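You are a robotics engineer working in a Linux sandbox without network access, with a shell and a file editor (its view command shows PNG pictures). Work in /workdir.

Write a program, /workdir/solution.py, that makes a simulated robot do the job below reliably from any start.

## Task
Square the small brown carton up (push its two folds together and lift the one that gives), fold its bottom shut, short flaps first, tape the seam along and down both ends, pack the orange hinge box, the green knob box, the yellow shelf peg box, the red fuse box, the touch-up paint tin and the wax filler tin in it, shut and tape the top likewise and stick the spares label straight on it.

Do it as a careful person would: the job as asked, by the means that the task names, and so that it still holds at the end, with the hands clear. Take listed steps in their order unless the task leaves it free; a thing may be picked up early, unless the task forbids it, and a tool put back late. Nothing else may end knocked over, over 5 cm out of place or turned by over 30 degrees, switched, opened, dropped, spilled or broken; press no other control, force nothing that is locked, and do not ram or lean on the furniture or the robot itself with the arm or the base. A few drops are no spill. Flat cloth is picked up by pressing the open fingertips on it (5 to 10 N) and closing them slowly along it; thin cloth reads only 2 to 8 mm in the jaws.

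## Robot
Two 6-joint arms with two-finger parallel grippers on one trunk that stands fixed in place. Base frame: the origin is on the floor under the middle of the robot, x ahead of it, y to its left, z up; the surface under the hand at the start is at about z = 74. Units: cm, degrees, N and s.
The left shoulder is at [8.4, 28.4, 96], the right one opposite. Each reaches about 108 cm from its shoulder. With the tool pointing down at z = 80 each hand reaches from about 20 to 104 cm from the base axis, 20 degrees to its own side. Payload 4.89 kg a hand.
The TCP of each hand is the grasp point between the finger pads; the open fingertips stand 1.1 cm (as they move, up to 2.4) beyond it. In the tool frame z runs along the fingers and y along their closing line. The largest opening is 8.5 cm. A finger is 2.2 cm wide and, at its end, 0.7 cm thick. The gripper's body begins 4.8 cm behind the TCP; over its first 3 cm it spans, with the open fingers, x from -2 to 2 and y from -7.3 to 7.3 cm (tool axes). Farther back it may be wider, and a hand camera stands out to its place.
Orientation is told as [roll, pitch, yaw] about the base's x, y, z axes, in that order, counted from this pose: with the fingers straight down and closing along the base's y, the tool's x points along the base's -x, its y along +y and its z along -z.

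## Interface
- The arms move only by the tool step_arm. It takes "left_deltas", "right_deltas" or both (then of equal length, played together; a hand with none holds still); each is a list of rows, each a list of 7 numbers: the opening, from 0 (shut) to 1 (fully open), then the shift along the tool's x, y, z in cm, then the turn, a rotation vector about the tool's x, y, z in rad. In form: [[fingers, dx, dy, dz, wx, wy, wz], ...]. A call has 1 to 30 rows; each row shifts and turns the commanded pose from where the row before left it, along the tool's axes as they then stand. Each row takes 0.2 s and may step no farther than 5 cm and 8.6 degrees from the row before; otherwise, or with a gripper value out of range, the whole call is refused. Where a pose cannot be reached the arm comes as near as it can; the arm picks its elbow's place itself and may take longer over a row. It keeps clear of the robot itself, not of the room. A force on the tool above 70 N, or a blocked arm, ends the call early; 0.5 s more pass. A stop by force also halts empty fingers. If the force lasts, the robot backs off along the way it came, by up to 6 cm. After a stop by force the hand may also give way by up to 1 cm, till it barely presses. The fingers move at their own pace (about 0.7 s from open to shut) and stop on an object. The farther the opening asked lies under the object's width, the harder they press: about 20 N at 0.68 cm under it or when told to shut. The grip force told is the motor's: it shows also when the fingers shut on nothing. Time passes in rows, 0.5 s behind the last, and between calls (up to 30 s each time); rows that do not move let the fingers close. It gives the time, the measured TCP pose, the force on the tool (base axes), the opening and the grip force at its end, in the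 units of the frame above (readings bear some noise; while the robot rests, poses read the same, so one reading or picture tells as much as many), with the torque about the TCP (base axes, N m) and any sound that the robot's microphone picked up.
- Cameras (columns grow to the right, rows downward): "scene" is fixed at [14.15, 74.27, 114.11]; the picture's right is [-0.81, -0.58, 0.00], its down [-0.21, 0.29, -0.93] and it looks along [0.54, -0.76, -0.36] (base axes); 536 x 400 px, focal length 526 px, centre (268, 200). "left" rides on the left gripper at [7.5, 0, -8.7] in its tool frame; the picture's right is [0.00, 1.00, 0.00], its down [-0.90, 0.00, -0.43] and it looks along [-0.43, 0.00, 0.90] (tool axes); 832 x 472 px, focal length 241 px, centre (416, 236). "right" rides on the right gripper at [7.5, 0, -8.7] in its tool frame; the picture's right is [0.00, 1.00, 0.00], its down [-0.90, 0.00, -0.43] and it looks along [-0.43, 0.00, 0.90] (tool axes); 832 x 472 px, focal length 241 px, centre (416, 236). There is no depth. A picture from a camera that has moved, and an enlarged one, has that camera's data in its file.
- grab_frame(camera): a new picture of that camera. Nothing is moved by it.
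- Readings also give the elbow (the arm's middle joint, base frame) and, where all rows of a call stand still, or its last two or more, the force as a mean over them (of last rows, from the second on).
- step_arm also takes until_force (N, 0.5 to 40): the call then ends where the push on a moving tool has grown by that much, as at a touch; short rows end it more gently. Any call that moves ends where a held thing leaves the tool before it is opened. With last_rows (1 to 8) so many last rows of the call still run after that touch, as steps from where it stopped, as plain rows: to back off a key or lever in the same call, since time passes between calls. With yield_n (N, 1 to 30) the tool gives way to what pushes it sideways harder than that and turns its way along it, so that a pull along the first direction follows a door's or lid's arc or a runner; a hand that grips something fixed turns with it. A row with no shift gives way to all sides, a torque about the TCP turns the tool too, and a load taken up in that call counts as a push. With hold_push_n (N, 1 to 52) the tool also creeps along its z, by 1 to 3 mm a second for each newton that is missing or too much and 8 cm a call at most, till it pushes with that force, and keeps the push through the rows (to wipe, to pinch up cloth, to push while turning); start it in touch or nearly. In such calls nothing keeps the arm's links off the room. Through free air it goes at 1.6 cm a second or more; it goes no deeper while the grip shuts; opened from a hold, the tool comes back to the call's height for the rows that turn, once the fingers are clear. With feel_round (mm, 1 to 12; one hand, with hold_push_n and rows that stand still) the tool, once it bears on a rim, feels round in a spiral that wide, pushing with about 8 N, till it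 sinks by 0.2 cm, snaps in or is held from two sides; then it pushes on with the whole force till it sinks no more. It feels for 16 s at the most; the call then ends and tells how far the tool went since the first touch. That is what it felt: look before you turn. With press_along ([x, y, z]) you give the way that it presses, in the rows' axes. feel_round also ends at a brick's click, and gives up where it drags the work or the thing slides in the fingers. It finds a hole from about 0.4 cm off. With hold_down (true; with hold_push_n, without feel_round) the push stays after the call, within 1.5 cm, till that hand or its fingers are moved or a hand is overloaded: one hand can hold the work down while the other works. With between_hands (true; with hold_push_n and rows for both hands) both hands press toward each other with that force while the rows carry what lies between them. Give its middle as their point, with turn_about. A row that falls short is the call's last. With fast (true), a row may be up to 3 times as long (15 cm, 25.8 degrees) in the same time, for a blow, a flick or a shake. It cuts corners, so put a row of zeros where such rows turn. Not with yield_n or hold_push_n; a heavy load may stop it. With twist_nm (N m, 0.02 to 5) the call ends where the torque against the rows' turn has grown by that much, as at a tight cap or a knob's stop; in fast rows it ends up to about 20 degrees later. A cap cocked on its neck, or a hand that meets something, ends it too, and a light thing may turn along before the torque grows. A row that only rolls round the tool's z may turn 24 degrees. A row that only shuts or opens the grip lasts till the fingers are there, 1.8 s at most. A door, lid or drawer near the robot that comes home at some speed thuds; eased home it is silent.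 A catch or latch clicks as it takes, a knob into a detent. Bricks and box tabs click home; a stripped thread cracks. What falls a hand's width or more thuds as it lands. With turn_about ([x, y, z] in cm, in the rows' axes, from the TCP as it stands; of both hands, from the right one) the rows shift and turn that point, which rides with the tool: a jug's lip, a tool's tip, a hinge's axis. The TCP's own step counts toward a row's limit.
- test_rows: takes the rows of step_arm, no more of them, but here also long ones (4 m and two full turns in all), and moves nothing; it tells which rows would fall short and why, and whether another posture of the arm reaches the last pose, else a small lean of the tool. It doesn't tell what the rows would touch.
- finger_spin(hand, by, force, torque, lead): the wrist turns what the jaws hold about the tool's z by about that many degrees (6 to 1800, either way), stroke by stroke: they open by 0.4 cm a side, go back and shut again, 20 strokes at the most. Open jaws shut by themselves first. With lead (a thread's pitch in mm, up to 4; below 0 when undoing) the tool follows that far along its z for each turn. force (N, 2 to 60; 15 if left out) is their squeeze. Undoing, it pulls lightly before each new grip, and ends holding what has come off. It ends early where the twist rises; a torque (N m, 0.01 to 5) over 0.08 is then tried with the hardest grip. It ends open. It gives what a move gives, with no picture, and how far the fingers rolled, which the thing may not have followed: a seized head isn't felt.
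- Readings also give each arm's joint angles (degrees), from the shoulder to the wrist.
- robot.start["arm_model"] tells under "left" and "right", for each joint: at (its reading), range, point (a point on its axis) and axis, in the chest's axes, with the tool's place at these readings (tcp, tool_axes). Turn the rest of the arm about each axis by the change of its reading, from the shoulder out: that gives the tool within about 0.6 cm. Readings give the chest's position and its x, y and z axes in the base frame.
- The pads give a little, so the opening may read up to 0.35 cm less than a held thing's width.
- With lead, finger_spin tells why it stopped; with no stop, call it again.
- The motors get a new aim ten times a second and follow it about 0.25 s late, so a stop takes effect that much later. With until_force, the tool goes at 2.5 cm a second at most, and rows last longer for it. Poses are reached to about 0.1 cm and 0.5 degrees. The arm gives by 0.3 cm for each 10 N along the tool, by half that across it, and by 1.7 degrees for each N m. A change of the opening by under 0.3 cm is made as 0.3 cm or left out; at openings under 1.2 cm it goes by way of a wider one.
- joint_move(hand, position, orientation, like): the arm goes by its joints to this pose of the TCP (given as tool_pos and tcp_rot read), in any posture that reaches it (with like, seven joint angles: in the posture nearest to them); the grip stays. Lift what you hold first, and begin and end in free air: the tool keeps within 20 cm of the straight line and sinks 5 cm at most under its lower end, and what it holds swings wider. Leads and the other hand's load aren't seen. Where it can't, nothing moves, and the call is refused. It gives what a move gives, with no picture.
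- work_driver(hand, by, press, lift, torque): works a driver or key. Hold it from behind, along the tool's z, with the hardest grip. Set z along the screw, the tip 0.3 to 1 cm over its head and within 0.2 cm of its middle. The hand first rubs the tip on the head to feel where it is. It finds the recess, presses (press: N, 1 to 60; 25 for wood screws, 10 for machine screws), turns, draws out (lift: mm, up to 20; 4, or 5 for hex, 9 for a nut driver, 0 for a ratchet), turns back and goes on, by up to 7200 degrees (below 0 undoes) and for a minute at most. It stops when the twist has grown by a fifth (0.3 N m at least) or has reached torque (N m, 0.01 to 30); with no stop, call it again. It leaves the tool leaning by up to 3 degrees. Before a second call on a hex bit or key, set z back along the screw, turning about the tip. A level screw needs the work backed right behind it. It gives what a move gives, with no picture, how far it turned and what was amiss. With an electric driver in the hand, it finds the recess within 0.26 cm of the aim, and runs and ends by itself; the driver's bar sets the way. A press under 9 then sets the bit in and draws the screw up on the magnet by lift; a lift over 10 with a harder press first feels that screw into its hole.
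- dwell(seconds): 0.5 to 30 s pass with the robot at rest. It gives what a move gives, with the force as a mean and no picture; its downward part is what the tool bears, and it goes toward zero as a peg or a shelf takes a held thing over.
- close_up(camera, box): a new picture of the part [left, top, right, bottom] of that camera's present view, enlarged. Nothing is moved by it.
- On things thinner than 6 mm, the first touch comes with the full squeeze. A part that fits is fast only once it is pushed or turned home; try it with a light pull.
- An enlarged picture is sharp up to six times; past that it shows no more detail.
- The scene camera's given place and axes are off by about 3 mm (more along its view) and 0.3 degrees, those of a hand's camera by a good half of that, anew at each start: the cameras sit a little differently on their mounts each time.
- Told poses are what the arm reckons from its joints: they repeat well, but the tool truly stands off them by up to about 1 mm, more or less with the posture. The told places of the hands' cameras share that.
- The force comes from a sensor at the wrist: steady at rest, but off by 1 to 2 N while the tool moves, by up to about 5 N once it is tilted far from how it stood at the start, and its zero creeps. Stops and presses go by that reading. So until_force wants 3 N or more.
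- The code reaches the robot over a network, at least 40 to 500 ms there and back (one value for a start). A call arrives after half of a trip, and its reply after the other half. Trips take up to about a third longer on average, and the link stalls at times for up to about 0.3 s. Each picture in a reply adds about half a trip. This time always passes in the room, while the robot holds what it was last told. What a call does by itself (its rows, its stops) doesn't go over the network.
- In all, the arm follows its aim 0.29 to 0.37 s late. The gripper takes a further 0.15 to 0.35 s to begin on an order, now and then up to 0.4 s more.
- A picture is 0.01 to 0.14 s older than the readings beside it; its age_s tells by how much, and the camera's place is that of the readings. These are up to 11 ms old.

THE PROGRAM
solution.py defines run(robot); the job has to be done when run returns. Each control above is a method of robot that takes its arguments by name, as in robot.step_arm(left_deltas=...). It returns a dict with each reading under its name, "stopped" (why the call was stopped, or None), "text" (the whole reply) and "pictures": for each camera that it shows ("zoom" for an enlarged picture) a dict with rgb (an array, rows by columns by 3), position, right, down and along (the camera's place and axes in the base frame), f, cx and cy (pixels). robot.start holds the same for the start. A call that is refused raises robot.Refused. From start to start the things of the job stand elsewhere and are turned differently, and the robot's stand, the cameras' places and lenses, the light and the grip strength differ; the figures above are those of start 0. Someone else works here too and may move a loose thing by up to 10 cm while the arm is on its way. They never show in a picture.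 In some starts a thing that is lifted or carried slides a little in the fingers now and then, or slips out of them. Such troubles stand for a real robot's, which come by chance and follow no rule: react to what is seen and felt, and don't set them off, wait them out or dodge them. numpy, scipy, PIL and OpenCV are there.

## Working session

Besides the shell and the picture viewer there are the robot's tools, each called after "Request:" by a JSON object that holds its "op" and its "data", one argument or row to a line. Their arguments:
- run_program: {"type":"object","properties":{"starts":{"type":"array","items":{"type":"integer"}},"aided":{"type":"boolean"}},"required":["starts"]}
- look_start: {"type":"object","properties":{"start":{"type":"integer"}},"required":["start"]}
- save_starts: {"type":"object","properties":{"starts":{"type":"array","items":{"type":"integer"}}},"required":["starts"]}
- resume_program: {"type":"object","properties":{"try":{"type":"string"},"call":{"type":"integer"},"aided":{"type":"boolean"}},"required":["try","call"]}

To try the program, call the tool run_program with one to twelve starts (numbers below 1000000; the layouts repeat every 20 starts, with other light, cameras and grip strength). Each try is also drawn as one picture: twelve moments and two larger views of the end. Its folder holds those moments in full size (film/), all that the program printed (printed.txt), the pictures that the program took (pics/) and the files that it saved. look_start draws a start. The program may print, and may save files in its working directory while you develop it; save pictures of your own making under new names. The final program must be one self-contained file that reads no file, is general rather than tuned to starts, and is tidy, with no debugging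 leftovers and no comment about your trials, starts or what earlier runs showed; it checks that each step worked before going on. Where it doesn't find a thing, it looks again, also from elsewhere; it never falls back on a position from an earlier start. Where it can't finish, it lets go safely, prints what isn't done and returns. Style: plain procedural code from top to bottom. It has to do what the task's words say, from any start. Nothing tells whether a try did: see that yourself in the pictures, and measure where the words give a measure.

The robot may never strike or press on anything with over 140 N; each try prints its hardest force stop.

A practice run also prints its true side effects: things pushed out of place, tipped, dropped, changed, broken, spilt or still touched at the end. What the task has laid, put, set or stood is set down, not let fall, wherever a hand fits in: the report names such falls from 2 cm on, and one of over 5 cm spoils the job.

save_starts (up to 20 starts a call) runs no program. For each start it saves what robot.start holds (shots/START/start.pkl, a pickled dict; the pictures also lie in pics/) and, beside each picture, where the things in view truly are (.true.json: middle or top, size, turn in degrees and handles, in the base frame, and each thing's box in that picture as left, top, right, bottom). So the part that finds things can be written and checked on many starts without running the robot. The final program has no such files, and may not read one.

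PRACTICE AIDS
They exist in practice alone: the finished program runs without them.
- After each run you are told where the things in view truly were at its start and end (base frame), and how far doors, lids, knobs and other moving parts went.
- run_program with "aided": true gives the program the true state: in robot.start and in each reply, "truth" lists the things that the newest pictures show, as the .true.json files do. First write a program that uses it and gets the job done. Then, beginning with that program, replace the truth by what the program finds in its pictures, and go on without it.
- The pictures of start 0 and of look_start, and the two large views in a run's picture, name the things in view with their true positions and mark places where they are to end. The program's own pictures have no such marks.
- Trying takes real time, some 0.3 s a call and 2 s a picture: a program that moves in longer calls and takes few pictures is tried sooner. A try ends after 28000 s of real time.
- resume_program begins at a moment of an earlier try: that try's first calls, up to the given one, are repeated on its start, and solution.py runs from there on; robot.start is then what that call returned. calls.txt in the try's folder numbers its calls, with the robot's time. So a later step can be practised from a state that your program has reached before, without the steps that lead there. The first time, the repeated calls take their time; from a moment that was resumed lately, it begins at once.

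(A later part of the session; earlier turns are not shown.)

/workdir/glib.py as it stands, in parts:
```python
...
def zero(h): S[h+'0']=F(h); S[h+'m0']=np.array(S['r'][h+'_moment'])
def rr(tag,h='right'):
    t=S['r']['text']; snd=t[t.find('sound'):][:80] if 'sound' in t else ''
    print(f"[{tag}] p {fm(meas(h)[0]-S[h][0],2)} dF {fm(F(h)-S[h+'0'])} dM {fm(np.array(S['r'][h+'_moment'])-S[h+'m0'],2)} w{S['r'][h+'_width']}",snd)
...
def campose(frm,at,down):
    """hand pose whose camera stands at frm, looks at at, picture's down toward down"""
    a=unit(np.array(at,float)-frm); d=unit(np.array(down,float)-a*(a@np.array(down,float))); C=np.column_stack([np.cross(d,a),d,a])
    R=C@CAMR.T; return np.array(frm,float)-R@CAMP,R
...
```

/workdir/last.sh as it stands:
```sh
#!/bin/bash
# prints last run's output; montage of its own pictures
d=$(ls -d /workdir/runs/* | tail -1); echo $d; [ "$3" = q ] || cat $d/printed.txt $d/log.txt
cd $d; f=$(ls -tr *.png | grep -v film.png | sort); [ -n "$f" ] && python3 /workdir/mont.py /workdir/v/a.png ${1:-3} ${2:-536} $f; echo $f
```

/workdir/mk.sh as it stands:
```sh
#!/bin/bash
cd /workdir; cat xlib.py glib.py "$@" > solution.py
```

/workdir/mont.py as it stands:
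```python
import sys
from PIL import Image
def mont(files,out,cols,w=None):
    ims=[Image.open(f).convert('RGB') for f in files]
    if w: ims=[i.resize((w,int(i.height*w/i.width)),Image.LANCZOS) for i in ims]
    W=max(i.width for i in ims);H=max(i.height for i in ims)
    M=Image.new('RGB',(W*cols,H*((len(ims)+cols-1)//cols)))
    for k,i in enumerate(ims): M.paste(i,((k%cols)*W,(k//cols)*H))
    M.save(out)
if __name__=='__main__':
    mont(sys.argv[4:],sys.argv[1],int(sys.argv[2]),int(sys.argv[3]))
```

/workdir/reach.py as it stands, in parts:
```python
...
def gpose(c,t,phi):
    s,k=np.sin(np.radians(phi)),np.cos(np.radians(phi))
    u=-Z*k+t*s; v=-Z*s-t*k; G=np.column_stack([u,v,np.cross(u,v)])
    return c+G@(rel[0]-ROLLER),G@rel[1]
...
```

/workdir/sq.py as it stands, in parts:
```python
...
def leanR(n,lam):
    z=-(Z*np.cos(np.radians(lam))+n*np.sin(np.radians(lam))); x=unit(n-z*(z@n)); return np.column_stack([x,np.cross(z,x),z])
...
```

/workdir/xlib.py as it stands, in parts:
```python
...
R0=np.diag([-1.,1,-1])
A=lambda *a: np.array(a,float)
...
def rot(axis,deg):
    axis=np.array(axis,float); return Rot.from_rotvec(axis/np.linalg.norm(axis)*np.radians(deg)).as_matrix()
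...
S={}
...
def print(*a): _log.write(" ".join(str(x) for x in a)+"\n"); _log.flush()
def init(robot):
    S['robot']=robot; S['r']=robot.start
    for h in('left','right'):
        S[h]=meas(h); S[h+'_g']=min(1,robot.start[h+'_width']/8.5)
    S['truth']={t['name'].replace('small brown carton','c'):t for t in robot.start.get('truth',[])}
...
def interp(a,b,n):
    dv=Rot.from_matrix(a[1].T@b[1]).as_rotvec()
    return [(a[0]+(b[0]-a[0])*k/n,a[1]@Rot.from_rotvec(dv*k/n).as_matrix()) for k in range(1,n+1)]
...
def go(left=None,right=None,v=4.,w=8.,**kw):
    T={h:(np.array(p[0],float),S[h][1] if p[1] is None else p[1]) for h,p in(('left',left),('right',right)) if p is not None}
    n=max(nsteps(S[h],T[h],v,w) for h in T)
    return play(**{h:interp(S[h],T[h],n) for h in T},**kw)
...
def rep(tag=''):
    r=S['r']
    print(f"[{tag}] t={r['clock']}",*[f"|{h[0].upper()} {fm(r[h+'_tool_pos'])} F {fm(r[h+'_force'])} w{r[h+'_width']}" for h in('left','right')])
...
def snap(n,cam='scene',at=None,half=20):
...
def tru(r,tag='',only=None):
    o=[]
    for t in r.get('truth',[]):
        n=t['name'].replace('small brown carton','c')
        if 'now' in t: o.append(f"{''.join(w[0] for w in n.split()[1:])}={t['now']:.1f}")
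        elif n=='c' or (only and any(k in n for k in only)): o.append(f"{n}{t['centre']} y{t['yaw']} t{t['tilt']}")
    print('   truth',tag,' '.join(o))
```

```bash
cd /workdir && cat summ.py && python3 summ.py
```

```text
import json,pickle,glob
for s in range(20):
    T={}
    for c in ['scene','left','right']:
        for t in json.load(open(f'shots/{s}/pics/000_{c}.true.json'))['things']:
            T.setdefault(t['name'],t)
    d=pickle.load(open(f'shots/{s}/start.pkl','rb'))
    print('==',s,'L',d['left_tool_pos'],d['left_tcp_rot'],'R',d['right_tool_pos'],d['right_tcp_rot'],'chest',d['chest position'],'scene',d['pictures']['scene']['position'],d['pictures']['scene']['f'],d['pictures']['left']['f'])
    for n,t in T.items():
        if 'flap' in n: continue
        print('   ',n,t.get('centre',t.get('top')),t.get('size'),t.get('yaw'),t.get('handles',''),t.get('pivot',''),t.get('now',''),t.get('axis',''))
== 0 L [51.06, 36.21, 106.62] [0.0, 0.0, -0.1] R [52.68, -19.02, 106.98] [0.0, 0.0, 0.0] chest [-0.01, 0.02, 95.99] scene [ 14.15  74.27 114.11] 525.8 241.3
    small brown carton [63.5, 0.2, 74.2] [21.0, 10.1, 0.4] -90.0    
    orange hinge box [85.9, 25.4, 75.8] [8.5, 5.0, 3.6] 108.0    
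    small brown carton inside [59.0, 0.2, 81.6] [19.8, 13.3] -90.0    
    green knob box [52.3, 38.0, 75.8] [7.0, 3.6, 3.6] -6.0    
    yellow shelf peg box [60.7, 36.8, 75.3] [5.5, 4.0, 2.6] -38.0    
    red fuse box [51.3, 24.7, 75.4] [5.0, 3.0, 2.8] 172.0    
    touch-up paint tin [73.4, 24.5, 76.0] [4.6, 4.6, 4.0] -132.0    
    wax filler tin [61.2, 15.6, 75.2] [5.0, 5.0, 2.4] 25.0    
    spares label [69.3, -49.5, 81.5] [7.0, 10.5, 0.0] -90.0    
    small brown carton back wall [63.5, -14.2, 75.1] None None  [63.5, -24.7, 74.9] 178.0 [-1.0, 0.0, 0.0]
    blue tape gun [66.4, -35.1, 76.9] [30.7, 12.5, 5.8] 2.0 [[57.1, -37.2, 76.9]]   
== 1 L [54.89, 30.68, 98.13] [0.0, 0.0, 0.0] R [61.62, -17.34, 107.3] [0.0, 0.0, 0.0] chest [0.01, 0.01, 95.98] scene [  8.58 151.01 128.58] 549.5 241.3
    small brown carton [73.5, 0.2, 74.2] [21.0, 10.1, 0.4] -90.0    
    orange hinge box [60.5, 30.3, 75.8] [8.5, 5.0, 3.6] 127.0    
    small brown carton inside [69.0, 0.2, 81.6] [19.8, 13.3] -90.0    
    green knob box [80.8, 37.0, 75.8] [7.0, 3.6, 3.6] 162.0    
    yellow shelf peg box [89.8, 5.6, 75.3] [5.5, 4.0, 2.6] 47.0    
    red fuse box [68.0, 19.1, 75.4] [5.0, 3.0, 2.8] 166.0    
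    touch-up paint tin [78.7, 17.1, 76.0] [4.6, 4.6, 4.0] -12.0    
    wax filler tin [90.7, 35.9, 75.2] [5.0, 5.0, 2.4] -136.0    
    spares label [79.2, -49.5, 81.5] [7.0, 10.5, 0.0] -90.0    
    small brown carton back wall [73.5, -14.3, 75.1] None None  [73.5, -24.8, 74.9] 178.0 [-1.0, 0.0, 0.0]
    blue tape gun [76.3, -35.1, 76.9] [30.7, 12.5, 5.8] 2.0 [[67.1, -37.2, 76.9]]   
    small brown carton left wall [73.5, 3.5, 74.8] None None  [73.5, -3.8, 74.9] 2.0 [-1.0, 0.0, 0.0]
== 2 L [69.63, 32.61, 97.87] [0.0, 0.0, 0.0] R [58.68, -15.17, 100.63] [0.0, 0.0, 0.0] chest [0.0, -0.01, 96.01] scene [  5.65 -70.63 107.14] 475.2 241.3
    small brown carton [71.9, 1.8, 74.2] [21.0, 10.1, 0.4] -70.0    
    orange hinge box [89.6, 24.6, 75.8] [8.5, 5.0, 3.6] -151.0    
    small brown carton inside [67.7, 0.2, 81.6] [19.8, 13.3] -70.0    
    green knob box [75.4, 38.3, 75.8] [7.0, 3.6, 3.6] 37.0    
    yellow shelf peg box [94.3, 7.1, 75.3] [5.5, 4.0, 2.6] -16.0    
    red fuse box [76.7, 23.9, 75.4] [5.0, 3.0, 2.8] 104.0    
    touch-up paint tin [86.2, 34.7, 76.0] [4.6, 4.6, 4.0] 106.0    
    wax filler tin [98.0, 40.1, 75.2] [5.0, 5.0, 2.4] -157.0    
    spares label [83.0, -45.9, 81.5] [7.0, 10.5, 0.0] -104.0    
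    small brown carton back wall [76.9, -11.8, 75.1] None None  [80.6, -21.6, 74.9] 178.0 [-0.94, -0.35, 0.0]
    small brown carton left wall [70.8, 4.8, 74.8] None None  [73.3, -2.0, 74.9] 2.0 [-0.94, -0.35, 0.0]
== 3 L [70.7, 38.83, 97.78] [0.0, 0.0, 0.0] R [68.93, -29.13, 99.86] [0.0, 0.0, 0.0] chest [0.0, -0.01, 95.99] scene [ 17.22  72.68 107.49] 526.1 241.3
    small brown carton [71.9, 0.1, 74.2] [21.0, 10.1, 0.4] -90.0    
    orange hinge box [73.1, 18.4, 75.8] [8.5, 5.0, 3.6] 17.0    
    small brown carton inside [67.5, 0.1, 81.6] [19.8, 13.3] -90.0    
    green knob box [68.4, 28.8, 75.8] [7.0, 3.6, 3.6] -98.0    
    yellow shelf peg box [85.2, 32.7, 75.3] [5.5, 4.0, 2.6] -114.0    
    red fuse box [63.9, 18.2, 75.4] [5.0, 3.0, 2.8] -167.0    
    touch-up paint tin [84.5, 16.4, 76.0] [4.6, 4.6, 4.0] -20.0    
    wax filler tin [97.4, 32.5, 75.2] [5.0, 5.0, 2.4] 23.0    
    spares label [89.5, -52.2, 81.5] [7.0, 10.5, 0.0] -51.0    
    blue tape gun [76.5, -35.8, 76.9] [30.7, 12.5, 5.8] -1.0 [[67.1, -37.4, 76.9]]   
    small brown carton back wall [72.0, -14.4, 75.1] None None  [72.1, -24.9, 74.9] 178.0 [-1.0, -0.01, 0.0]
    label dispenser [90.6, -51.3, 77.7] [8.0, 10.5, 7.5] -51.0    
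== 4 L [60.38, 47.23, 105.74] [-0.1, 0.0, 0.0] R [55.97, -3.21, 102.27] [0.0, -0.1, 0.0] chest [-0.02, 0.01, 96.0] scene [  5.59  76.77 111.93] 527.2 241.3
    small brown carton [63.0, 13.5, 74.2] [21.0, 10.1, 0.4] -88.0    
    orange hinge box [63.0, 45.0, 75.8] [8.5, 5.0, 3.6] 64.0    
    small brown carton inside [58.5, 13.3, 81.6] [19.8, 13.3] -88.0    
    green knob box [73.2, 47.7, 75.8] [7.0, 3.6, 3.6] -26.0    
    yellow shelf peg box [61.6, 30.5, 75.3] [5.5, 4.0, 2.6] -155.0    
    red fuse box [89.6, 20.6, 75.4] [5.0, 3.0, 2.8] 51.0    
    touch-up paint tin [90.5, 36.1, 76.0] [4.6, 4.6, 4.0] 128.0    
    wax filler tin [87.8, 44.3, 75.2] [5.0, 5.0, 2.4] -165.0    
    spares label [74.3, -39.5, 81.5] [7.0, 10.5, 0.0] -90.0    
    small brown carton back wall [63.5, -1.0, 75.1] None None  [63.9, -11.5, 74.9] 178.0 [-1.0, -0.04, 0.0]
    small brown carton left wall [62.9, 16.7, 74.8] None None  [63.1, 9.5, 74.9] 2.0 [-1.0, -0.04, 0.0]
== 5 L [67.22, 44.0, 106.46] [0.0, 0.0, -0.1] R [55.63, -6.77, 101.01] [0.0, 0.0, 0.0] chest [-0.03, -0.01, 96.01] scene [ 28.86  80.98 128.06] 472.6 241.3
    small brown carton [72.7, 13.1, 74.2] [21.0, 10.1, 0.4] -71.0    
    orange hinge box [103.3, 40.7, 75.8] [8.5, 5.0, 3.6] 70.0    
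    small brown carton inside [68.5, 11.7, 81.6] [19.8, 13.3] -71.0    
    green knob box [87.3, 49.6, 75.8] [7.0, 3.6, 3.6] -103.0    
    yellow shelf peg box [101.4, 28.6, 75.3] [5.5, 4.0, 2.6] -38.0    
    red fuse box [87.7, 39.5, 75.4] [5.0, 3.0, 2.8] 60.0    
    touch-up paint tin [88.1, 21.2, 76.0] [4.6, 4.6, 4.0] 104.0    
    wax filler tin [66.6, 44.7, 75.2] [5.0, 5.0, 2.4] 143.0    
    spares label [73.1, -43.2, 81.5] [7.0, 10.5, 0.0] -95.0    
    small brown carton back wall [77.4, -0.7, 75.1] None None  [80.7, -10.6, 74.9] 178.0 [-0.95, -0.32, 0.0]
    small brown carton left wall [71.7, 16.2, 74.8] None None  [74.0, 9.3, 74.9] 2.0 [-0.95, -0.32, 0.0]
    blue tape gun [83.4, -22.5, 76.9] [30.7, 12.5, 5.8] 13.0 [[74.7, -26.3, 76.9]]   
== 6 L [55.4, 58.36, 99.43] [0.0, 0.0, 0.0] R [47.3, 3.4, 106.88] [0.0, 0.0, 0.0] chest [0.01, 0.01, 96.01] scene [ 22.98  97.7  106.21] 525.6 241.3
    small brown carton [67.1, 20.9, 74.2] [21.0, 10.1, 0.4] -77.0    
    orange hinge box [65.2, 51.3, 75.8] [8.5, 5.0, 3.6] 40.0    
    small brown carton inside [62.8, 19.9, 81.6] [19.8, 13.3] -77.0    
    green knob box [87.7, 30.8, 75.8] [7.0, 3.6, 3.6] 20.0    
    yellow shelf peg box [80.5, 43.9, 75.3] [5.5, 4.0, 2.6] -73.0    
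    red fuse box [66.7, 36.1, 75.4] [5.0, 3.0, 2.8] -10.0    
    touch-up paint tin [55.9, 44.1, 76.0] [4.6, 4.6, 4.0] -96.0    
    wax filler tin [81.2, 58.7, 75.2] [5.0, 5.0, 2.4] 90.0    
    spares label [61.5, -30.6, 81.5] [7.0, 10.5, 0.0] -129.0    
    small brown carton back wall [70.3, 6.8, 75.1] None None  [72.6, -3.5, 74.9] 178.0 [-0.98, -0.22, 0.0]
    small brown carton left wall [66.4, 24.1, 74.8] None None  [68.0, 17.0, 74.9] 2.0 [-0.98, -0.22, 0.0]
    blue tape gun [69.2, -16.1, 76.9] [30.7, 12.5, 5.8] 2.0 [[59.9, -18.2, 76.9]]   
== 7 L [59.69, 45.37, 104.09] [0.0, 0.0, -0.1] R [65.6, -7.16, 99.45] [0.0, 0.0, 0.0] chest [-0.01, -0.0, 96.01] scene [  3.98  73.13 132.67] 523.3 241.3
    small brown carton [61.6, 15.7, 74.2] [21.0, 10.1, 0.4] -87.0    
    orange hinge box [52.3, 42.0, 75.8] [8.5, 5.0, 3.6] -4.0    
    small brown carton inside [57.2, 15.5, 81.6] [19.8, 13.3] -87.0    
    green knob box [73.0, 43.8, 75.8] [7.0, 3.6, 3.6] 26.0    
    yellow shelf peg box [82.8, -3.8, 75.3] [5.5, 4.0, 2.6] -104.0    
    red fuse box [68.1, 34.7, 75.4] [5.0, 3.0, 2.8] -1.0    
    touch-up paint tin [84.5, 9.7, 76.0] [4.6, 4.6, 4.0] -86.0    
    wax filler tin [86.3, 36.2, 75.2] [5.0, 5.0, 2.4] -140.0    
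    spares label [66.3, -49.1, 81.5] [7.0, 10.5, 0.0] -101.0    
    small brown carton back wall [62.3, 1.2, 75.1] None None  [62.8, -9.3, 74.9] 178.0 [-1.0, -0.05, 0.0]
    blue tape gun [72.6, -32.9, 76.9] [30.7, 12.5, 5.8] -6.0 [[63.1, -33.7, 76.9]]   
    small brown carton left wall [61.5, 19.0, 74.8] None None  [61.8, 11.7, 74.9] 2.0 [-1.0, -0.05, 0.0]
== 8 L [52.61, 32.03, 98.88] [0.0, 0.0, -0.1] R [54.84, -11.34, 104.78] [0.0, 0.2, -0.3] chest [-0.0, -0.0, 95.99] scene [  4.82  66.65 125.94] 549.5 241.3
    small brown carton [61.6, 12.3, 74.2] [21.0, 10.1, 0.4] -70.0    
    orange hinge box [83.7, 29.5, 75.8] [8.5, 5.0, 3.6] -4.0    
    small brown carton inside [57.4, 10.8, 81.6] [19.8, 13.3] -70.0    
    green knob box [72.1, 40.7, 75.8] [7.0, 3.6, 3.6] -144.0    
    yellow shelf peg box [73.3, 31.9, 75.3] [5.5, 4.0, 2.6] 74.0    
    red fuse box [78.5, 18.7, 75.4] [5.0, 3.0, 2.8] 141.0    
    touch-up paint tin [92.0, 39.8, 76.0] [4.6, 4.6, 4.0] 67.0    
    wax filler tin [61.3, 35.8, 75.2] [5.0, 5.0, 2.4] 28.0    
    spares label [72.8, -48.5, 81.5] [7.0, 10.5, 0.0] -118.0    
    small brown carton left wall [60.4, 15.4, 74.8] None None  [62.9, 8.6, 74.9] 2.0 [-0.94, -0.34, 0.0]
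    small brown carton back wall [66.6, -1.3, 75.1] None None  [70.2, -11.2, 74.9] 178.0 [-0.94, -0.34, 0.0]
== 9 L [52.88, 34.24, 98.33] [0.0, 0.1, -0.1] R [55.57, -7.22, 103.55] [0.1, -0.2, 0.1] chest [0.0, -0.0, 96.0] scene [-11.14 103.39 120.41] 549.5 241.3
    small brown carton [68.5, 10.2, 74.2] [21.0, 10.1, 0.4] -90.0    
    orange hinge box [60.4, 40.9, 75.8] [8.5, 5.0, 3.6] -101.0    
    small brown carton inside [64.0, 10.2, 81.6] [19.8, 13.3] -90.0    
    green knob box [89.0, 30.9, 75.8] [7.0, 3.6, 3.6] -44.0    
    yellow shelf peg box [55.1, 26.2, 75.3] [5.5, 4.0, 2.6] -156.0    
    red fuse box [73.9, 25.6, 75.4] [5.0, 3.0, 2.8] 44.0    
    touch-up paint tin [74.0, 43.2, 76.0] [4.6, 4.6, 4.0] -168.0    
    wax filler tin [75.6, 35.8, 75.2] [5.0, 5.0, 2.4] 65.0    
    spares label [74.2, -39.5, 81.5] [7.0, 10.5, 0.0] -90.0    
    small brown carton back wall [68.5, -4.3, 75.1] None None  [68.5, -14.8, 74.9] 178.0 [-1.0, 0.0, 0.0]
    small brown carton left wall [68.5, 13.5, 74.8] None None  [68.5, 6.2, 74.9] 2.0 [-1.0, 0.0, 0.0]
== 10 L [64.77, 45.28, 108.3] [0.0, 0.0, 0.0] R [55.07, -10.57, 104.33] [0.0, 0.0, -0.1] chest [-0.01, 0.02, 96.0] scene [  6.19  95.56 118.55] 549.5 241.3
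    small brown carton [63.9, 11.9, 74.2] [21.0, 10.1, 0.4] -87.0    
    orange hinge box [53.5, 41.4, 75.8] [8.5, 5.0, 3.6] 161.0    
    small brown carton inside [59.5, 11.6, 81.6] [19.8, 13.3] -87.0    
    green knob box [75.7, 40.5, 75.8] [7.0, 3.6, 3.6] -26.0    
    yellow shelf peg box [66.4, 39.9, 75.3] [5.5, 4.0, 2.6] -136.0    
    red fuse box [82.3, 21.9, 75.4] [5.0, 3.0, 2.8] 40.0    
    touch-up paint tin [81.6, 14.8, 76.0] [4.6, 4.6, 4.0] 179.0    
    wax filler tin [72.2, 58.0, 75.2] [5.0, 5.0, 2.4] -155.0    
    spares label [79.8, -38.1, 81.5] [7.0, 10.5, 0.0] -85.0    
    small brown carton back wall [64.8, -2.6, 75.1] None None  [65.4, -13.0, 74.9] 178.0 [-1.0, -0.06, 0.0]
    blue tape gun [68.3, -23.4, 76.9] [30.7, 12.5, 5.8] 0.0 [[59.0, -25.2, 76.9]]   
    small brown carton left wall [63.7, 15.2, 74.8] None None  [64.2, 7.9, 74.9] 2.0 [-1.0, -0.06, 0.0]
== 11 L [65.02, 44.34, 107.84] [0.0, 0.0, -0.2] R [64.1, -19.71, 103.9] [0.0, 0.0, 0.0] chest [0.03, -0.0, 95.99] scene [ 69.76  89.37 126.63] 481.3 241.3
    small brown carton [72.1, 3.6, 74.2] [21.0, 10.1, 0.4] -83.0    
    orange hinge box [69.3, 29.6, 75.8] [8.5, 5.0, 3.6] -65.0    
    small brown carton inside [67.7, 3.1, 81.6] [19.8, 13.3] -83.0    
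    green knob box [87.6, 36.4, 75.8] [7.0, 3.6, 3.6] -102.0    
    yellow shelf peg box [79.6, 38.3, 75.3] [5.5, 4.0, 2.6] 142.0    
    red fuse box [98.0, 27.5, 75.4] [5.0, 3.0, 2.8] 36.0    
    touch-up paint tin [88.8, 22.5, 76.0] [4.6, 4.6, 4.0] -40.0    
    wax filler tin [98.6, 17.3, 75.2] [5.0, 5.0, 2.4] -92.0    
    spares label [93.6, -47.8, 81.5] [7.0, 10.5, 0.0] -75.0    
    small brown carton back wall [73.8, -10.8, 75.1] None None  [75.0, -21.2, 74.9] 178.0 [-0.99, -0.12, 0.0]
    blue tape gun [84.6, -31.7, 76.9] [30.7, 12.5, 5.8] -6.0 [[75.1, -32.4, 76.9]]   
    small brown carton left wall [71.7, 6.9, 74.8] None None  [72.6, -0.3, 74.9] 2.0 [-0.99, -0.12, 0.0]
== 12 L [54.21, 31.72, 106.1] [0.0, 0.0, -0.1] R [62.9, -15.73, 102.27] [0.0, 0.0, 0.0] chest [-0.01, -0.0, 95.99] scene [  0.54 114.19 137.46] 549.5 241.3
    small brown carton [60.5, 1.1, 74.2] [21.0, 10.1, 0.4] -105.0    
    orange hinge box [58.0, 44.4, 75.8] [8.5, 5.0, 3.6] 56.0    
    small brown carton inside [56.2, 2.3, 81.6] [19.8, 13.3] -105.0    
    green knob box [78.7, 26.2, 75.8] [7.0, 3.6, 3.6] -70.0    
    yellow shelf peg box [75.6, 36.0, 75.3] [5.5, 4.0, 2.6] -41.0    
    red fuse box [65.7, 22.1, 75.4] [5.0, 3.0, 2.8] 33.0    
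    touch-up paint tin [81.9, 10.3, 76.0] [4.6, 4.6, 4.0] -94.0    
    wax filler tin [62.3, 31.2, 75.2] [5.0, 5.0, 2.4] 149.0    
    spares label [81.1, -45.9, 81.5] [7.0, 10.5, 0.0] -69.0    
    small brown carton back wall [56.7, -12.9, 75.1] None None  [53.9, -23.0, 74.9] 178.0 [-0.96, 0.27, 0.0]
    blue tape gun [70.3, -28.4, 76.9] [30.7, 12.5, 5.8] 0.0 [[60.9, -30.2, 76.9]]   
== 13 L [55.19, 50.52, 104.91] [0.0, -0.1, 0.0] R [63.57, -14.01, 99.63] [0.0, 0.0, 0.0] chest [0.01, 0.01, 95.99] scene [-19.63  94.86 139.64] 549.5 241.3
    small brown carton [75.7, 15.8, 74.2] [21.0, 10.1, 0.4] -64.0    
    orange hinge box [92.5, 55.6, 75.8] [8.5, 5.0, 3.6] -13.0    
    small brown carton inside [71.7, 13.9, 81.6] [19.8, 13.3] -64.0    
    green knob box [78.0, 38.7, 75.8] [7.0, 3.6, 3.6] -25.0    
    yellow shelf peg box [93.4, 21.1, 75.3] [5.5, 4.0, 2.6] -13.0    
    red fuse box [92.7, 29.6, 75.4] [5.0, 3.0, 2.8] -66.0    
    touch-up paint tin [65.8, 32.4, 76.0] [4.6, 4.6, 4.0] -48.0    
    wax filler tin [90.1, 46.5, 75.2] [5.0, 5.0, 2.4] -169.0    
    spares label [94.5, -33.6, 81.5] [7.0, 10.5, 0.0] -100.0    
    blue tape gun [79.6, -18.5, 76.9] [30.7, 12.5, 5.8] -9.0 [[70.1, -18.7, 76.9]]   
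    small brown carton back wall [82.1, 2.8, 75.1] None None  [86.7, -6.6, 74.9] 178.0 [-0.9, -0.44, 0.0]
    small brown carton left wall [74.2, 18.8, 74.8] None None  [77.4, 12.2, 74.9] 2.0 [-0.9, -0.44, 0.0]
== 14 L [47.26, 42.16, 102.23] [0.0, 0.0, 0.0] R [62.79, -10.04, 100.58] [0.1, 0.1, 0.0] chest [-0.01, -0.0, 96.01] scene [ 21.88  90.67 124.29] 519.1 241.3
    small brown carton [68.5, 19.4, 74.2] [21.0, 10.1, 0.4] -75.0    
    orange hinge box [92.6, 39.8, 75.8] [8.5, 5.0, 3.6] -120.0    
    small brown carton inside [64.2, 18.2, 81.6] [19.8, 13.3] -75.0    
    green knob box [75.1, 46.4, 75.8] [7.0, 3.6, 3.6] 102.0    
    yellow shelf peg box [68.5, 38.7, 75.3] [5.5, 4.0, 2.6] 5.0    
    red fuse box [89.1, 22.3, 75.4] [5.0, 3.0, 2.8] 97.0    
    touch-up paint tin [81.3, 37.6, 76.0] [4.6, 4.6, 4.0] -142.0    
    wax filler tin [88.2, 55.5, 75.2] [5.0, 5.0, 2.4] 39.0    
    spares label [66.3, -30.7, 81.5] [7.0, 10.5, 0.0] -103.0    
    blue tape gun [74.1, -15.3, 76.9] [30.7, 12.5, 5.8] 3.0 [[64.8, -17.5, 76.9]]   
    small brown carton back wall [72.2, 5.4, 75.1] None None  [75.0, -4.7, 74.9] 178.0 [-0.97, -0.26, 0.0]
    label dispenser [67.7, -31.1, 77.7] [8.0, 10.5, 7.5] -103.0    
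== 15 L [56.65, 50.16, 101.81] [0.0, 0.0, 0.2] R [60.0, -6.29, 104.47] [0.0, 0.0, 0.0] chest [0.01, 0.01, 95.99] scene [ 22.23 130.42 131.96] 549.5 241.3
    small brown carton [79.6, 13.4, 74.2] [21.0, 10.1, 0.4] -105.0    
    orange hinge box [77.4, 58.9, 75.8] [8.5, 5.0, 3.6] 129.0    
    small brown carton inside [75.3, 14.5, 81.6] [19.8, 13.3] -105.0    
    green knob box [85.3, 44.8, 75.8] [7.0, 3.6, 3.6] 113.0    
    yellow shelf peg box [91.5, 34.7, 75.3] [5.5, 4.0, 2.6] 86.0    
    red fuse box [99.2, 44.5, 75.4] [5.0, 3.0, 2.8] 85.0    
    touch-up paint tin [93.6, 55.7, 76.0] [4.6, 4.6, 4.0] 7.0    
    wax filler tin [77.2, 35.8, 75.2] [5.0, 5.0, 2.4] -39.0    
    spares label [76.8, -34.4, 81.5] [7.0, 10.5, 0.0] -76.0    
    small brown carton back wall [75.7, -0.6, 75.1] None None  [72.9, -10.7, 74.9] 178.0 [-0.96, 0.27, 0.0]
    blue tape gun [86.1, -19.0, 76.9] [30.7, 12.5, 5.8] 5.0 [[76.9, -21.5, 76.9]]   
== 16 L [47.98, 43.44, 98.85] [0.0, -0.1, 0.0] R [56.05, -0.41, 108.47] [0.1, 0.0, -0.1] chest [0.0, 0.0, 96.01] scene [-25.78 106.72 121.5 ] 549.5 241.3
    small brown carton [75.6, 22.5, 74.2] [21.0, 10.1, 0.4] -88.0    
    orange hinge box [63.8, 60.0, 75.8] [8.5, 5.0, 3.6] 153.0    
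    small brown carton inside [71.1, 22.4, 81.6] [19.8, 13.3] -88.0    
    green knob box [79.9, 39.6, 75.8] [7.0, 3.6, 3.6] 65.0    
    yellow shelf peg box [63.0, 48.0, 75.3] [5.5, 4.0, 2.6] -162.0    
    red fuse box [93.0, 19.8, 75.4] [5.0, 3.0, 2.8] 149.0    
    touch-up paint tin [68.0, 38.5, 76.0] [4.6, 4.6, 4.0] -4.0    
    wax filler tin [82.3, 53.0, 75.2] [5.0, 5.0, 2.4] 58.0    
    spares label [75.5, -29.0, 81.5] [7.0, 10.5, 0.0] -118.0    
    small brown carton back wall [76.2, 8.1, 75.1] None None  [76.7, -2.4, 74.9] 178.0 [-1.0, -0.04, 0.0]
    blue tape gun [76.2, -11.9, 76.9] [30.7, 12.5, 5.8] 0.0 [[66.8, -13.6, 76.9]]   
    small brown carton left wall [75.5, 25.8, 74.8] None None  [75.8, 18.6, 74.9] 2.0 [-1.0, -0.04, 0.0]
== 17 L [52.54, 41.79, 102.11] [0.0, 0.0, 0.0] R [55.35, -8.94, 97.58] [0.1, 0.0, 0.1] chest [-0.01, 0.02, 96.02] scene [ 13.26  87.02 127.72] 539.2 241.3
    small brown carton [74.6, 11.3, 74.2] [21.0, 10.1, 0.4] -93.0    
    orange hinge box [59.4, 34.6, 75.8] [8.5, 5.0, 3.6] -135.0    
    small brown carton inside [70.2, 11.5, 81.6] [19.8, 13.3] -93.0    
    green knob box [56.2, 51.4, 75.8] [7.0, 3.6, 3.6] -60.0    
    yellow shelf peg box [80.4, 45.7, 75.3] [5.5, 4.0, 2.6] -167.0    
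    red fuse box [72.5, 28.2, 75.4] [5.0, 3.0, 2.8] -29.0    
    touch-up paint tin [80.1, 58.2, 76.0] [4.6, 4.6, 4.0] 41.0    
    wax filler tin [84.5, 36.1, 75.2] [5.0, 5.0, 2.4] -127.0    
    spares label [74.6, -36.1, 81.5] [7.0, 10.5, 0.0] -83.0    
    small brown carton back wall [73.9, -3.2, 75.1] None None  [73.4, -13.7, 74.9] 178.0 [-1.0, 0.05, 0.0]
    blue tape gun [71.4, -19.8, 76.9] [30.7, 12.5, 5.8] -14.0 [[61.9, -19.3, 76.9]]   
== 18 L [51.36, 49.77, 104.78] [0.0, 0.0, 0.0] R [55.93, 1.92, 105.15] [0.0, 0.2, -0.2] chest [-0.0, -0.02, 96.0] scene [ 25.62  93.9  123.71] 549.5 241.3
    small brown carton [71.0, 18.4, 74.2] [21.0, 10.1, 0.4] -124.0    
    orange hinge box [67.4, 49.8, 75.8] [8.5, 5.0, 3.6] -93.0    
    small brown carton inside [67.3, 20.9, 81.6] [19.8, 13.3] -124.0    
    green knob box [75.6, 35.6, 75.8] [7.0, 3.6, 3.6] -49.0    
    yellow shelf peg box [58.4, 48.6, 75.3] [5.5, 4.0, 2.6] -100.0    
    red fuse box [66.2, 37.6, 75.4] [5.0, 3.0, 2.8] 173.0    
    touch-up paint tin [86.3, 33.4, 76.0] [4.6, 4.6, 4.0] 158.0    
    wax filler tin [55.4, 31.8, 75.2] [5.0, 5.0, 2.4] 23.0    
    spares label [74.1, -30.7, 81.5] [7.0, 10.5, 0.0] -111.0    
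    small brown carton back wall [62.9, 6.4, 75.1] None None  [57.0, -2.3, 74.9] 178.0 [-0.83, 0.56, 0.0]
    blue tape gun [72.5, -16.8, 76.9] [30.7, 12.5, 5.8] 3.0 [[63.2, -19.1, 76.9]]   
    small brown carton left wall [72.8, 21.1, 74.8] None None  [68.8, 15.1, 74.9] 2.0 [-0.83, 0.56, 0.0]
== 19 L [61.7, 46.22, 103.46] [0.0, 0.0, 0.0] R [55.52, -7.63, 105.4] [0.1, -0.1, 0.0] chest [0.01, -0.02, 96.0] scene [ 24.45  85.62 130.6 ] 523.8 241.3
    small brown carton [69.7, 14.7, 74.2] [21.0, 10.1, 0.4] -72.0    
    orange hinge box [59.9, 45.1, 75.8] [8.5, 5.0, 3.6] -50.0    
    small brown carton inside [65.4, 13.3, 81.6] [19.8, 13.3] -72.0    
    green knob box [79.2, 44.8, 75.8] [7.0, 3.6, 3.6] 121.0    
    yellow shelf peg box [80.9, 32.7, 75.3] [5.5, 4.0, 2.6] -172.0    
    red fuse box [70.7, 36.8, 75.4] [5.0, 3.0, 2.8] 51.0    
    touch-up paint tin [85.0, 21.8, 76.0] [4.6, 4.6, 4.0] -149.0    
    wax filler tin [62.0, 35.4, 75.2] [5.0, 5.0, 2.4] -24.0    
    spares label [82.4, -34.4, 81.5] [7.0, 10.5, 0.0] -111.0    
    blue tape gun [72.9, -17.3, 76.9] [30.7, 12.5, 5.8] 13.0 [[64.1, -21.0, 76.9]]   
    small brown carton back wall [74.1, 0.9, 75.1] None None  [77.3, -9.1, 74.9] 178.0 [-0.95, -0.31, 0.0]
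    small brown carton left wall [68.7, 17.8, 74.8] None None  [70.9, 10.9, 74.9] 2.0 [-0.95, -0.31, 0.0]
```

```bash
cd /workdir
cat > e11.py <<'EOF'
def run(robot):
    init(robot); S['left_g']=.7; S['right_g']=0
    S['rel']=(A(3.37,-.03,.28),rot(Y,-1)@R0)
    M=A(70.0,-4.9,91.85); t=rot(Z,49)@Y; w=np.cross(Z,t)
    S['right']=(S['right'][0]-A(.09,-.03,.29),S['right'][1]); zero('right'); S['right0']=S['right0']-A(.8,-.5,6.6); S['rightm0']-=A(0,-.23,.03)
    l=(S['left'][0]+Z*4,None)
    if go(left=l,v=.5)['stopped']: go(left=l,v=.5)
    R=rot(t,-15)@leanR(-w,0); print(R[:,2]); R=leanR(-w,12)
    hold=lambda s,q,z:(M+t*s-w*q+Z*(z+.25)-R[:,2]*1.9,R)
    go(left=(S['left'][0]-w*14+Z*3,None)); go(left=hold(0,16,6)); rep('aside')
    for s in(2,6,9):
        go(right=gpose(M+t*s+Z*.85,t,np.interp(s,[-2,9],[-10,-40])),v=.5,w=3); rr(f'top{s}')
    go(left=hold(-3,4,4)); go(left=hold(-3,4,1.5)); zero('left')
    go(left=hold(-3,4,-.6),v=.5); rr('hold','left')
    for a in(90,70,50,30,10,0):
        k=np.radians(a); go(right=gpose(M+t*10.35-Z*.6+1.5*(t*np.cos(k)+Z*np.sin(k)),t,-45),v=.4); rr(f'corner{a}')
    for z in(-2,-3.5,-5,-6):
        go(right=gpose(M+t*11.75+Z*z,t,-45),v=.4); rr(f'down{z}')
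    tru(snap('a0',at=M,half=14))
    for d in(1,3,8):
        go(right=gpose(M+t*(11.55+d)-Z*6,t,-45),v=.4); rr(f'away{d}')
    go(right=gpose(M+t*20+Z*10,t,-45)); rr('up')
    go(right=gpose(M+t*5+w*20+Z*10,t,-10)); rr('off')
    l=(S['left'][0]+Z*6,None)
    if go(left=l,v=1)['stopped']: go(left=l,v=1)
    tru(snap('a1',at=M+t*8,half=10))
EOF
./mk.sh sq.py e11.py
```

```text
(no output)
```

Request:
{"op": "resume_program", "data": {
  "try": "runs/027_start3",
  "call": 123,
  "aided": true
}}

```text
start 3: the program ran to its end; ended at 281 s after 28 calls; force stops 0; side effects: spares gun is still touched; picture: runs/030_start3/film.png
truly, at the start (base frame, cm): small brown carton middle [71.9, 0.1, 74.2], turned -90.0 degrees; orange hinge box middle [73.1, 18.4, 75.8], turned 17.0 degrees; small brown carton inside top [67.5, 0.1, 81.6], turned -90.0 degrees; green knob box middle [68.4, 28.8, 75.8], turned -98.0 degrees; yellow shelf peg box middle [85.2, 32.7, 75.3], turned -114.0 degrees; red fuse box middle [63.9, 18.2, 75.4], turned -167.0 degrees; touch-up paint tin middle [84.5, 16.4, 76.0], turned -20.0 degrees; wax filler tin middle [97.4, 32.5, 75.2], turned 23.0 degrees; spares label middle [89.5, -52.2, 81.5], turned -51.0 degrees; blue tape gun middle [76.5, -35.8, 76.9], turned -1.0 degrees; small brown carton right bottom flap middle [63.7, -17.7, 74.4], turned to -0.0 degrees (shut 90.0, open 0.0); small brown carton back wall middle [72.0, -14.4, 75.1], turned to 178.0 degrees (shut 90.0, open 0.0); small brown carton back bottom flap middle [63.3, -14.5, 75.1], turned to 0.0 degrees (shut 90.0, open 0.0); small brown carton back top flap middle [80.8, -14.4, 75.1], turned to 0.0 degrees (shut 90.0, open 0.0); label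 dispenser middle [90.6, -51.3, 77.7], turned -51.0 degrees; small brown carton front bottom flap middle [63.2, 0.0, 74.2], turned to 0.0 degrees (shut 90.0, open 0.0)
truly, at the end (base frame, cm): small brown carton middle [65.1, -11.0, 86.4], turned -40.0 degrees; orange hinge box middle [73.1, 18.4, 75.8], turned 17.0 degrees; small brown carton inside top [69.9, -5.3, 90.9], turned -40.0 degrees; green knob box middle [68.4, 28.8, 75.8], turned -98.0 degrees; yellow shelf peg box middle [85.2, 32.7, 75.3], turned -114.0 degrees; red fuse box middle [63.9, 18.2, 75.4], turned -167.0 degrees; touch-up paint tin middle [84.5, 16.4, 76.0], turned -20.0 degrees; wax filler tin middle [97.4, 32.5, 75.2], turned 23.0 degrees; spares label middle [89.5, -52.2, 81.5], turned -51.0 degrees; small brown carton back bottom flap middle [72.1, -2.3, 91.6], turned to 87.7 degrees (shut 90.0, open 0.0); blue tape gun middle [55.3, -18.5, 104.8], turned -44.0 degrees; small brown carton front bottom flap middle [67.5, -8.2, 91.6], turned to 87.5 degrees (shut 90.0, open 0.0); small brown carton back wall middle [74.5, 0.5, 86.4], turned to 89.1 degrees (shut 90.0, open 0.0); small brown carton left bottom flap middle [64.5, -0.7, 91.0], turned to 90.5 degrees (shut 90.0, open 0.0); small brown carton right wall middle [78.0, -12.1, 86.4], turned to 90.9 degrees (shut 90.0, open 0.0); small brown carton left wall middle [61.7, 1.7, 86.4], turned to 90.9 degrees (shut 90.0, open 0.0)
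truly, parts that move: small brown carton right bottom flap turns from 90 (shut) to 0 (open) degrees: -0 at the start, -0 to -0 on the way, -0 at the end; small brown carton back wall turns from 90 (shut) to 0 (open) degrees: 178 at the start, 89.1 to 178 on the way, 89.1 at the end; small brown carton back bottom flap turns from 90 (shut) to 0 (open) degrees: 0 at the start, 0 to 87.7 on the way, 87.7 at the end; small brown carton back top flap turns from 90 (shut) to 0 (open) degrees: 0 at the start, -0.2 to 1 on the way, 0.2 at the end; small brown carton front bottom flap turns from 90 (shut) to 0 (open) degrees: 0 at the start, 0 to 87.6 on the way, 87.5 at the end; small brown carton left bottom flap turns from 90 (shut) to 0 (open) degrees: 90.5 at the start, 90.5 to 90.5 on the way, 90.5 at the end; small brown carton left wall turns from 90 (shut) to 0 (open) degrees: 90.9 at the start, 90.9 to 90.9 on the way, 90.9 at the end; small brown carton left top flap turns from 90 (shut) to 0 (open) degrees: -0 at the start, -0 to -0 on the way, -0 at the end
```

```bash
cd /workdir && ./last.sh 2 700
```

```text
/workdir/runs/030_start3
[ 0.17  0.2  -0.97]
[aside] t=236.9 |L 80.7,7.4,99.8 F 0.3,1.1,-0.3 w5.89 |R 71.5,-5.9,113.6 F 0.6,1.2,5.5 w2.2
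[top2] p 0.14,-0.02,0.31 dF 1.5,0.7,6.7 dM 0.04,-0.58,0.04 w2.2 
[top6] p 0.07,0.04,0.25 dF 0.4,0.2,6.2 dM -0.06,-0.55,0.11 w2.2 
[top9] p 0.10,-0.01,0.24 dF 0.8,0.5,5.4 dM -0.20,-0.66,0.05 w2.2 
[hold] p -0.01,-0.02,0.37 dF -0.9,0.2,9.4 dM 0.09,0.04,-0.01 w5.97 
[corner90] p 0.13,-0.02,0.20 dF 0.4,0.4,4.7 dM -0.21,-0.57,-0.01 w2.2 
[corner70] p 0.11,-0.04,0.21 dF -0.6,0.0,6.1 dM -0.34,-0.43,-0.09 w2.2 
[corner50] p 0.14,-0.05,0.12 dF -0.2,0.7,-0.3 dM 0.19,0.10,-0.04 w2.2 
[corner30] p 0.15,-0.04,0.11 dF 0.2,0.4,-0.4 dM 0.20,0.08,-0.01 w2.2 
[corner10] p 0.14,0.01,0.10 dF -0.9,0.5,0.1 dM 0.26,0.16,-0.02 w2.2 
[corner0] p 0.12,-0.02,0.09 dF -0.8,0.8,-0.7 dM 0.32,0.15,-0.03 w2.2 
[down-2] p 0.08,0.02,0.09 dF -2.1,1.3,-0.5 dM 0.42,0.34,-0.09 w2.2 
[down-3.5] p 0.03,-0.05,0.14 dF -1.3,1.2,0.3 dM 0.31,0.35,-0.02 w2.2 
[down-5] p 0.05,-0.07,0.11 dF -1.6,1.8,-0.2 dM 0.38,0.28,-0.10 w2.2 
[down-6] p 0.01,-0.10,0.05 dF -1.6,1.5,-0.1 dM 0.39,0.33,-0.02 w2.2 
   truth  c[64.8, -10.5, 86.4] y-42.0 t90 bbf=87.7 bw=89.1 fbf=87.6 lbf=90.5 rw=90.9 lw=90.9
[away1] p 0.17,-0.09,0.07 dF -0.2,0.2,-0.4 dM 0.19,0.09,-0.04 w2.2 
[away3] p 0.15,-0.05,0.03 dF 0.3,0.3,-0.7 dM 0.21,0.04,-0.00 w2.2 
[away8] p 0.16,-0.07,0.04 dF -0.1,0.3,-0.7 dM 0.21,0.05,-0.03 w2.2 
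[up] p 0.42,-0.28,-11.88 dF -0.1,0.8,-1.4 dM 0.29,-0.01,-0.09 w2.2 
[off] p 0.54,-0.27,-11.92 dF -0.4,0.4,-0.5 dM 0.08,-0.07,-0.06 w2.2 
   truth  c[65.1, -11.0, 86.4] y-40.0 t90 bbf=87.7 fbf=87.5 bw=89.1 lbf=90.5 rw=90.9 lw=90.9
a0.png a1.png
```

View /workdir/v/a.png

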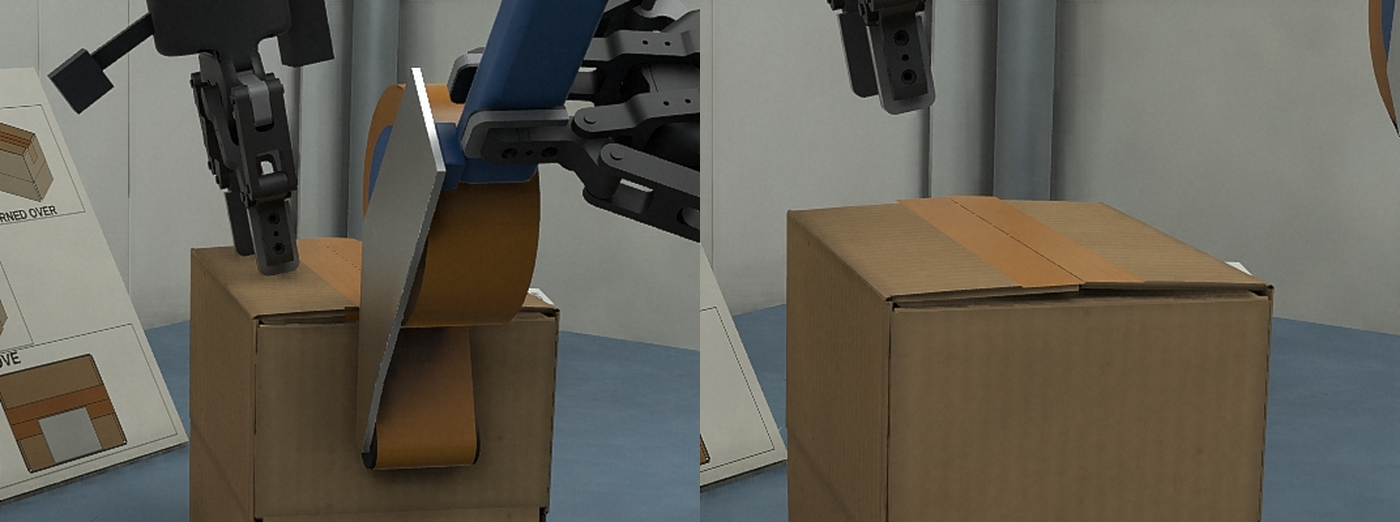

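```bash
cd /workdir && tail -32 runs/030_start3/calls.txt | tr '\n' ';'; cat > e12.py <<'EOF'
def run(robot):
    init(robot); S['left_g']=.7; S['right_g']=0
    S['rel']=(A(3.37,-.03,.28),rot(Y,-1)@R0)
    M=A(70.0,-4.9,91.85); t=rot(Z,49)@Y; w=np.cross(Z,t)
    S['left']=(S['left'][0]-Z*.37,S['left'][1])
    S['right']=gpose(M+t*11.75-Z*6,t,-45); zero('right'); S['right0']=S['right0']-A(-1.4,1.2,0)
    go(right=gpose(M+t*11.2-Z*6,t,-45),v=.3); rr('in')
    for z in(-4,-2,-4,-6):
        go(right=gpose(M+t*11.2+Z*z,t,-45),v=.4); rr(f'down{z}')
    go(right=gpose(M+t*14-Z*6,t,-45),v=.4); rr('away')
    go(right=gpose(M+t*15+w*10-Z*6,t,-45))
    tru(snap('a0',at=M+t*8,half=10))
EOF
./mk.sh sq.py e12.py
```

```text
120 227.3 s step_arm;121 229.1 s step_arm;122 229.2 s close_up;123 229.6 s close_up;124 232.1 s step_arm;125 233.7 s step_arm;126 236.9 s step_arm;127 241.1 s step_arm;128 245.1 s step_arm;129 248.3 s step_arm;130 249.9 s step_arm;131 250.9 s step_arm;132 252.7 s step_arm;133 255.1 s step_arm;134 256.3 s step_arm;135 257.7 s step_arm;136 258.9 s step_arm;137 260.1 s step_arm;138 261.1 s step_arm;139 262.7 s step_arm;140 264.3 s step_arm;141 265.9 s step_arm;142 267.3 s step_arm;143 267.5 s grab_frame;144 267.7 s close_up;145 269.1 s step_arm;146 270.9 s step_arm;147 274.4 s step_arm;148 275.6 s step_arm;149 278.3 s step_arm;150 280.3 s step_arm;151 280.5 s close_up;
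```

Request:
{"op": "resume_program", "data": {
  "try": "runs/030_start3",
  "call": 142,
  "aided": true
}}

```text
start 3: the program ran to its end; ended at 280 s after 9 calls; force stops 0; side effects: spares carton back bottom is still touched; spares gun is still touched; picture: runs/031_start3/film.png
truly, at the start (base frame, cm): small brown carton middle [71.9, 0.1, 74.2], turned -90.0 degrees; orange hinge box middle [73.1, 18.4, 75.8], turned 17.0 degrees; small brown carton inside top [67.5, 0.1, 81.6], turned -90.0 degrees; green knob box middle [68.4, 28.8, 75.8], turned -98.0 degrees; yellow shelf peg box middle [85.2, 32.7, 75.3], turned -114.0 degrees; red fuse box middle [63.9, 18.2, 75.4], turned -167.0 degrees; touch-up paint tin middle [84.5, 16.4, 76.0], turned -20.0 degrees; wax filler tin middle [97.4, 32.5, 75.2], turned 23.0 degrees; spares label middle [89.5, -52.2, 81.5], turned -51.0 degrees; blue tape gun middle [76.5, -35.8, 76.9], turned -1.0 degrees; small brown carton right bottom flap middle [63.7, -17.7, 74.4], turned to -0.0 degrees (shut 90.0, open 0.0); small brown carton back wall middle [72.0, -14.4, 75.1], turned to 178.0 degrees (shut 90.0, open 0.0); small brown carton back bottom flap middle [63.3, -14.5, 75.1], turned to 0.0 degrees (shut 90.0, open 0.0); small brown carton back top flap middle [80.8, -14.4, 75.1], turned to 0.0 degrees (shut 90.0, open 0.0); label dispenser middle [90.6, -51.3, 77.7], turned -51.0 degrees; small brown carton front bottom flap middle [63.2, 0.0, 74.2], turned to 0.0 degrees (shut 90.0, open 0.0)
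truly, at the end (base frame, cm): small brown carton middle [64.8, -10.6, 86.4], turned -42.0 degrees; orange hinge box middle [73.1, 18.4, 75.8], turned 17.0 degrees; small brown carton inside top [69.8, -5.1, 90.9], turned -42.0 degrees; green knob box middle [68.4, 28.8, 75.8], turned -98.0 degrees; yellow shelf peg box middle [85.2, 32.7, 75.3], turned -114.0 degrees; red fuse box middle [63.9, 18.2, 75.4], turned -167.0 degrees; touch-up paint tin middle [84.5, 16.4, 76.0], turned -20.0 degrees; wax filler tin middle [97.4, 32.5, 75.2], turned 23.0 degrees; spares label middle [89.5, -52.2, 81.5], turned -51.0 degrees; small brown carton back bottom flap middle [72.2, -2.1, 91.6], turned to 87.7 degrees (shut 90.0, open 0.0); small brown carton back wall middle [74.6, 0.6, 86.4], turned to 89.1 degrees (shut 90.0, open 0.0); blue tape gun middle [47.1, 1.7, 99.2], turned -41.0 degrees; small brown carton front bottom flap middle [67.3, -7.8, 91.6], turned to 87.5 degrees (shut 90.0, open 0.0); small brown carton left bottom flap middle [64.6, -0.2, 91.0], turned to 90.5 degrees (shut 90.0, open 0.0); small brown carton right wall middle [77.7, -12.1, 86.4], turned to 90.9 degrees (shut 90.0, open 0.0); small brown carton left wall middle [61.8, 2.2, 86.4], turned to 90.9 degrees (shut 90.0, open 0.0)
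truly, parts that move: small brown carton right bottom flap turns from 90 (shut) to 0 (open) degrees: -0 at the start, -0 to -0 on the way, -0 at the end; small brown carton back wall turns from 90 (shut) to 0 (open) degrees: 178 at the start, 89.1 to 178 on the way, 89.1 at the end; small brown carton back bottom flap turns from 90 (shut) to 0 (open) degrees: 0 at the start, 0 to 87.7 on the way, 87.7 at the end; small brown carton back top flap turns from 90 (shut) to 0 (open) degrees: 0 at the start, -0.2 to 1 on the way, 0.3 at the end; small brown carton front bottom flap turns from 90 (shut) to 0 (open) degrees: 0 at the start, 0 to 87.6 on the way, 87.5 at the end; small brown carton left bottom flap turns from 90 (shut) to 0 (open) degrees: 90.5 at the start, 90.5 to 90.5 on the way, 90.5 at the end; small brown carton left wall turns from 90 (shut) to 0 (open) degrees: 90.9 at the start, 90.9 to 90.9 on the way, 90.9 at the end; small brown carton left top flap turns from 90 (shut) to 0 (open) degrees: -0 at the start, -0 to -0 on the way, -0 at the end
```

```bash
cd /workdir && ./last.sh 2 700
```

```text
/workdir/runs/031_start3
[in] p -0.05,-0.01,0.05 dF -3.0,2.5,0.1 dM 0.16,0.15,-0.10 w2.24 
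[down-4] p -0.00,-0.03,0.05 dF -2.2,1.9,-0.7 dM 0.15,0.16,-0.09 w2.24 
[down-2] p 0.10,-0.01,-0.01 dF -2.4,2.0,-1.2 dM 0.21,0.09,-0.12 w2.28 
[down-4] p 0.05,-0.00,0.01 dF -2.4,2.1,0.0 dM 0.10,0.10,-0.09 w2.28 
[down-6] p -0.01,-0.07,0.03 dF -2.1,1.9,-0.4 dM 0.12,0.04,-0.07 w2.28 
[away] p 0.08,-0.10,0.04 dF 0.2,-0.1,-0.3 dM -0.19,-0.27,0.01 w2.28 
   truth  c[64.8, -10.6, 86.4] y-42.0 t90 bbf=87.7 bw=89.1 fbf=87.5 lbf=90.5 rw=90.9 lw=90.9
a0.png
```

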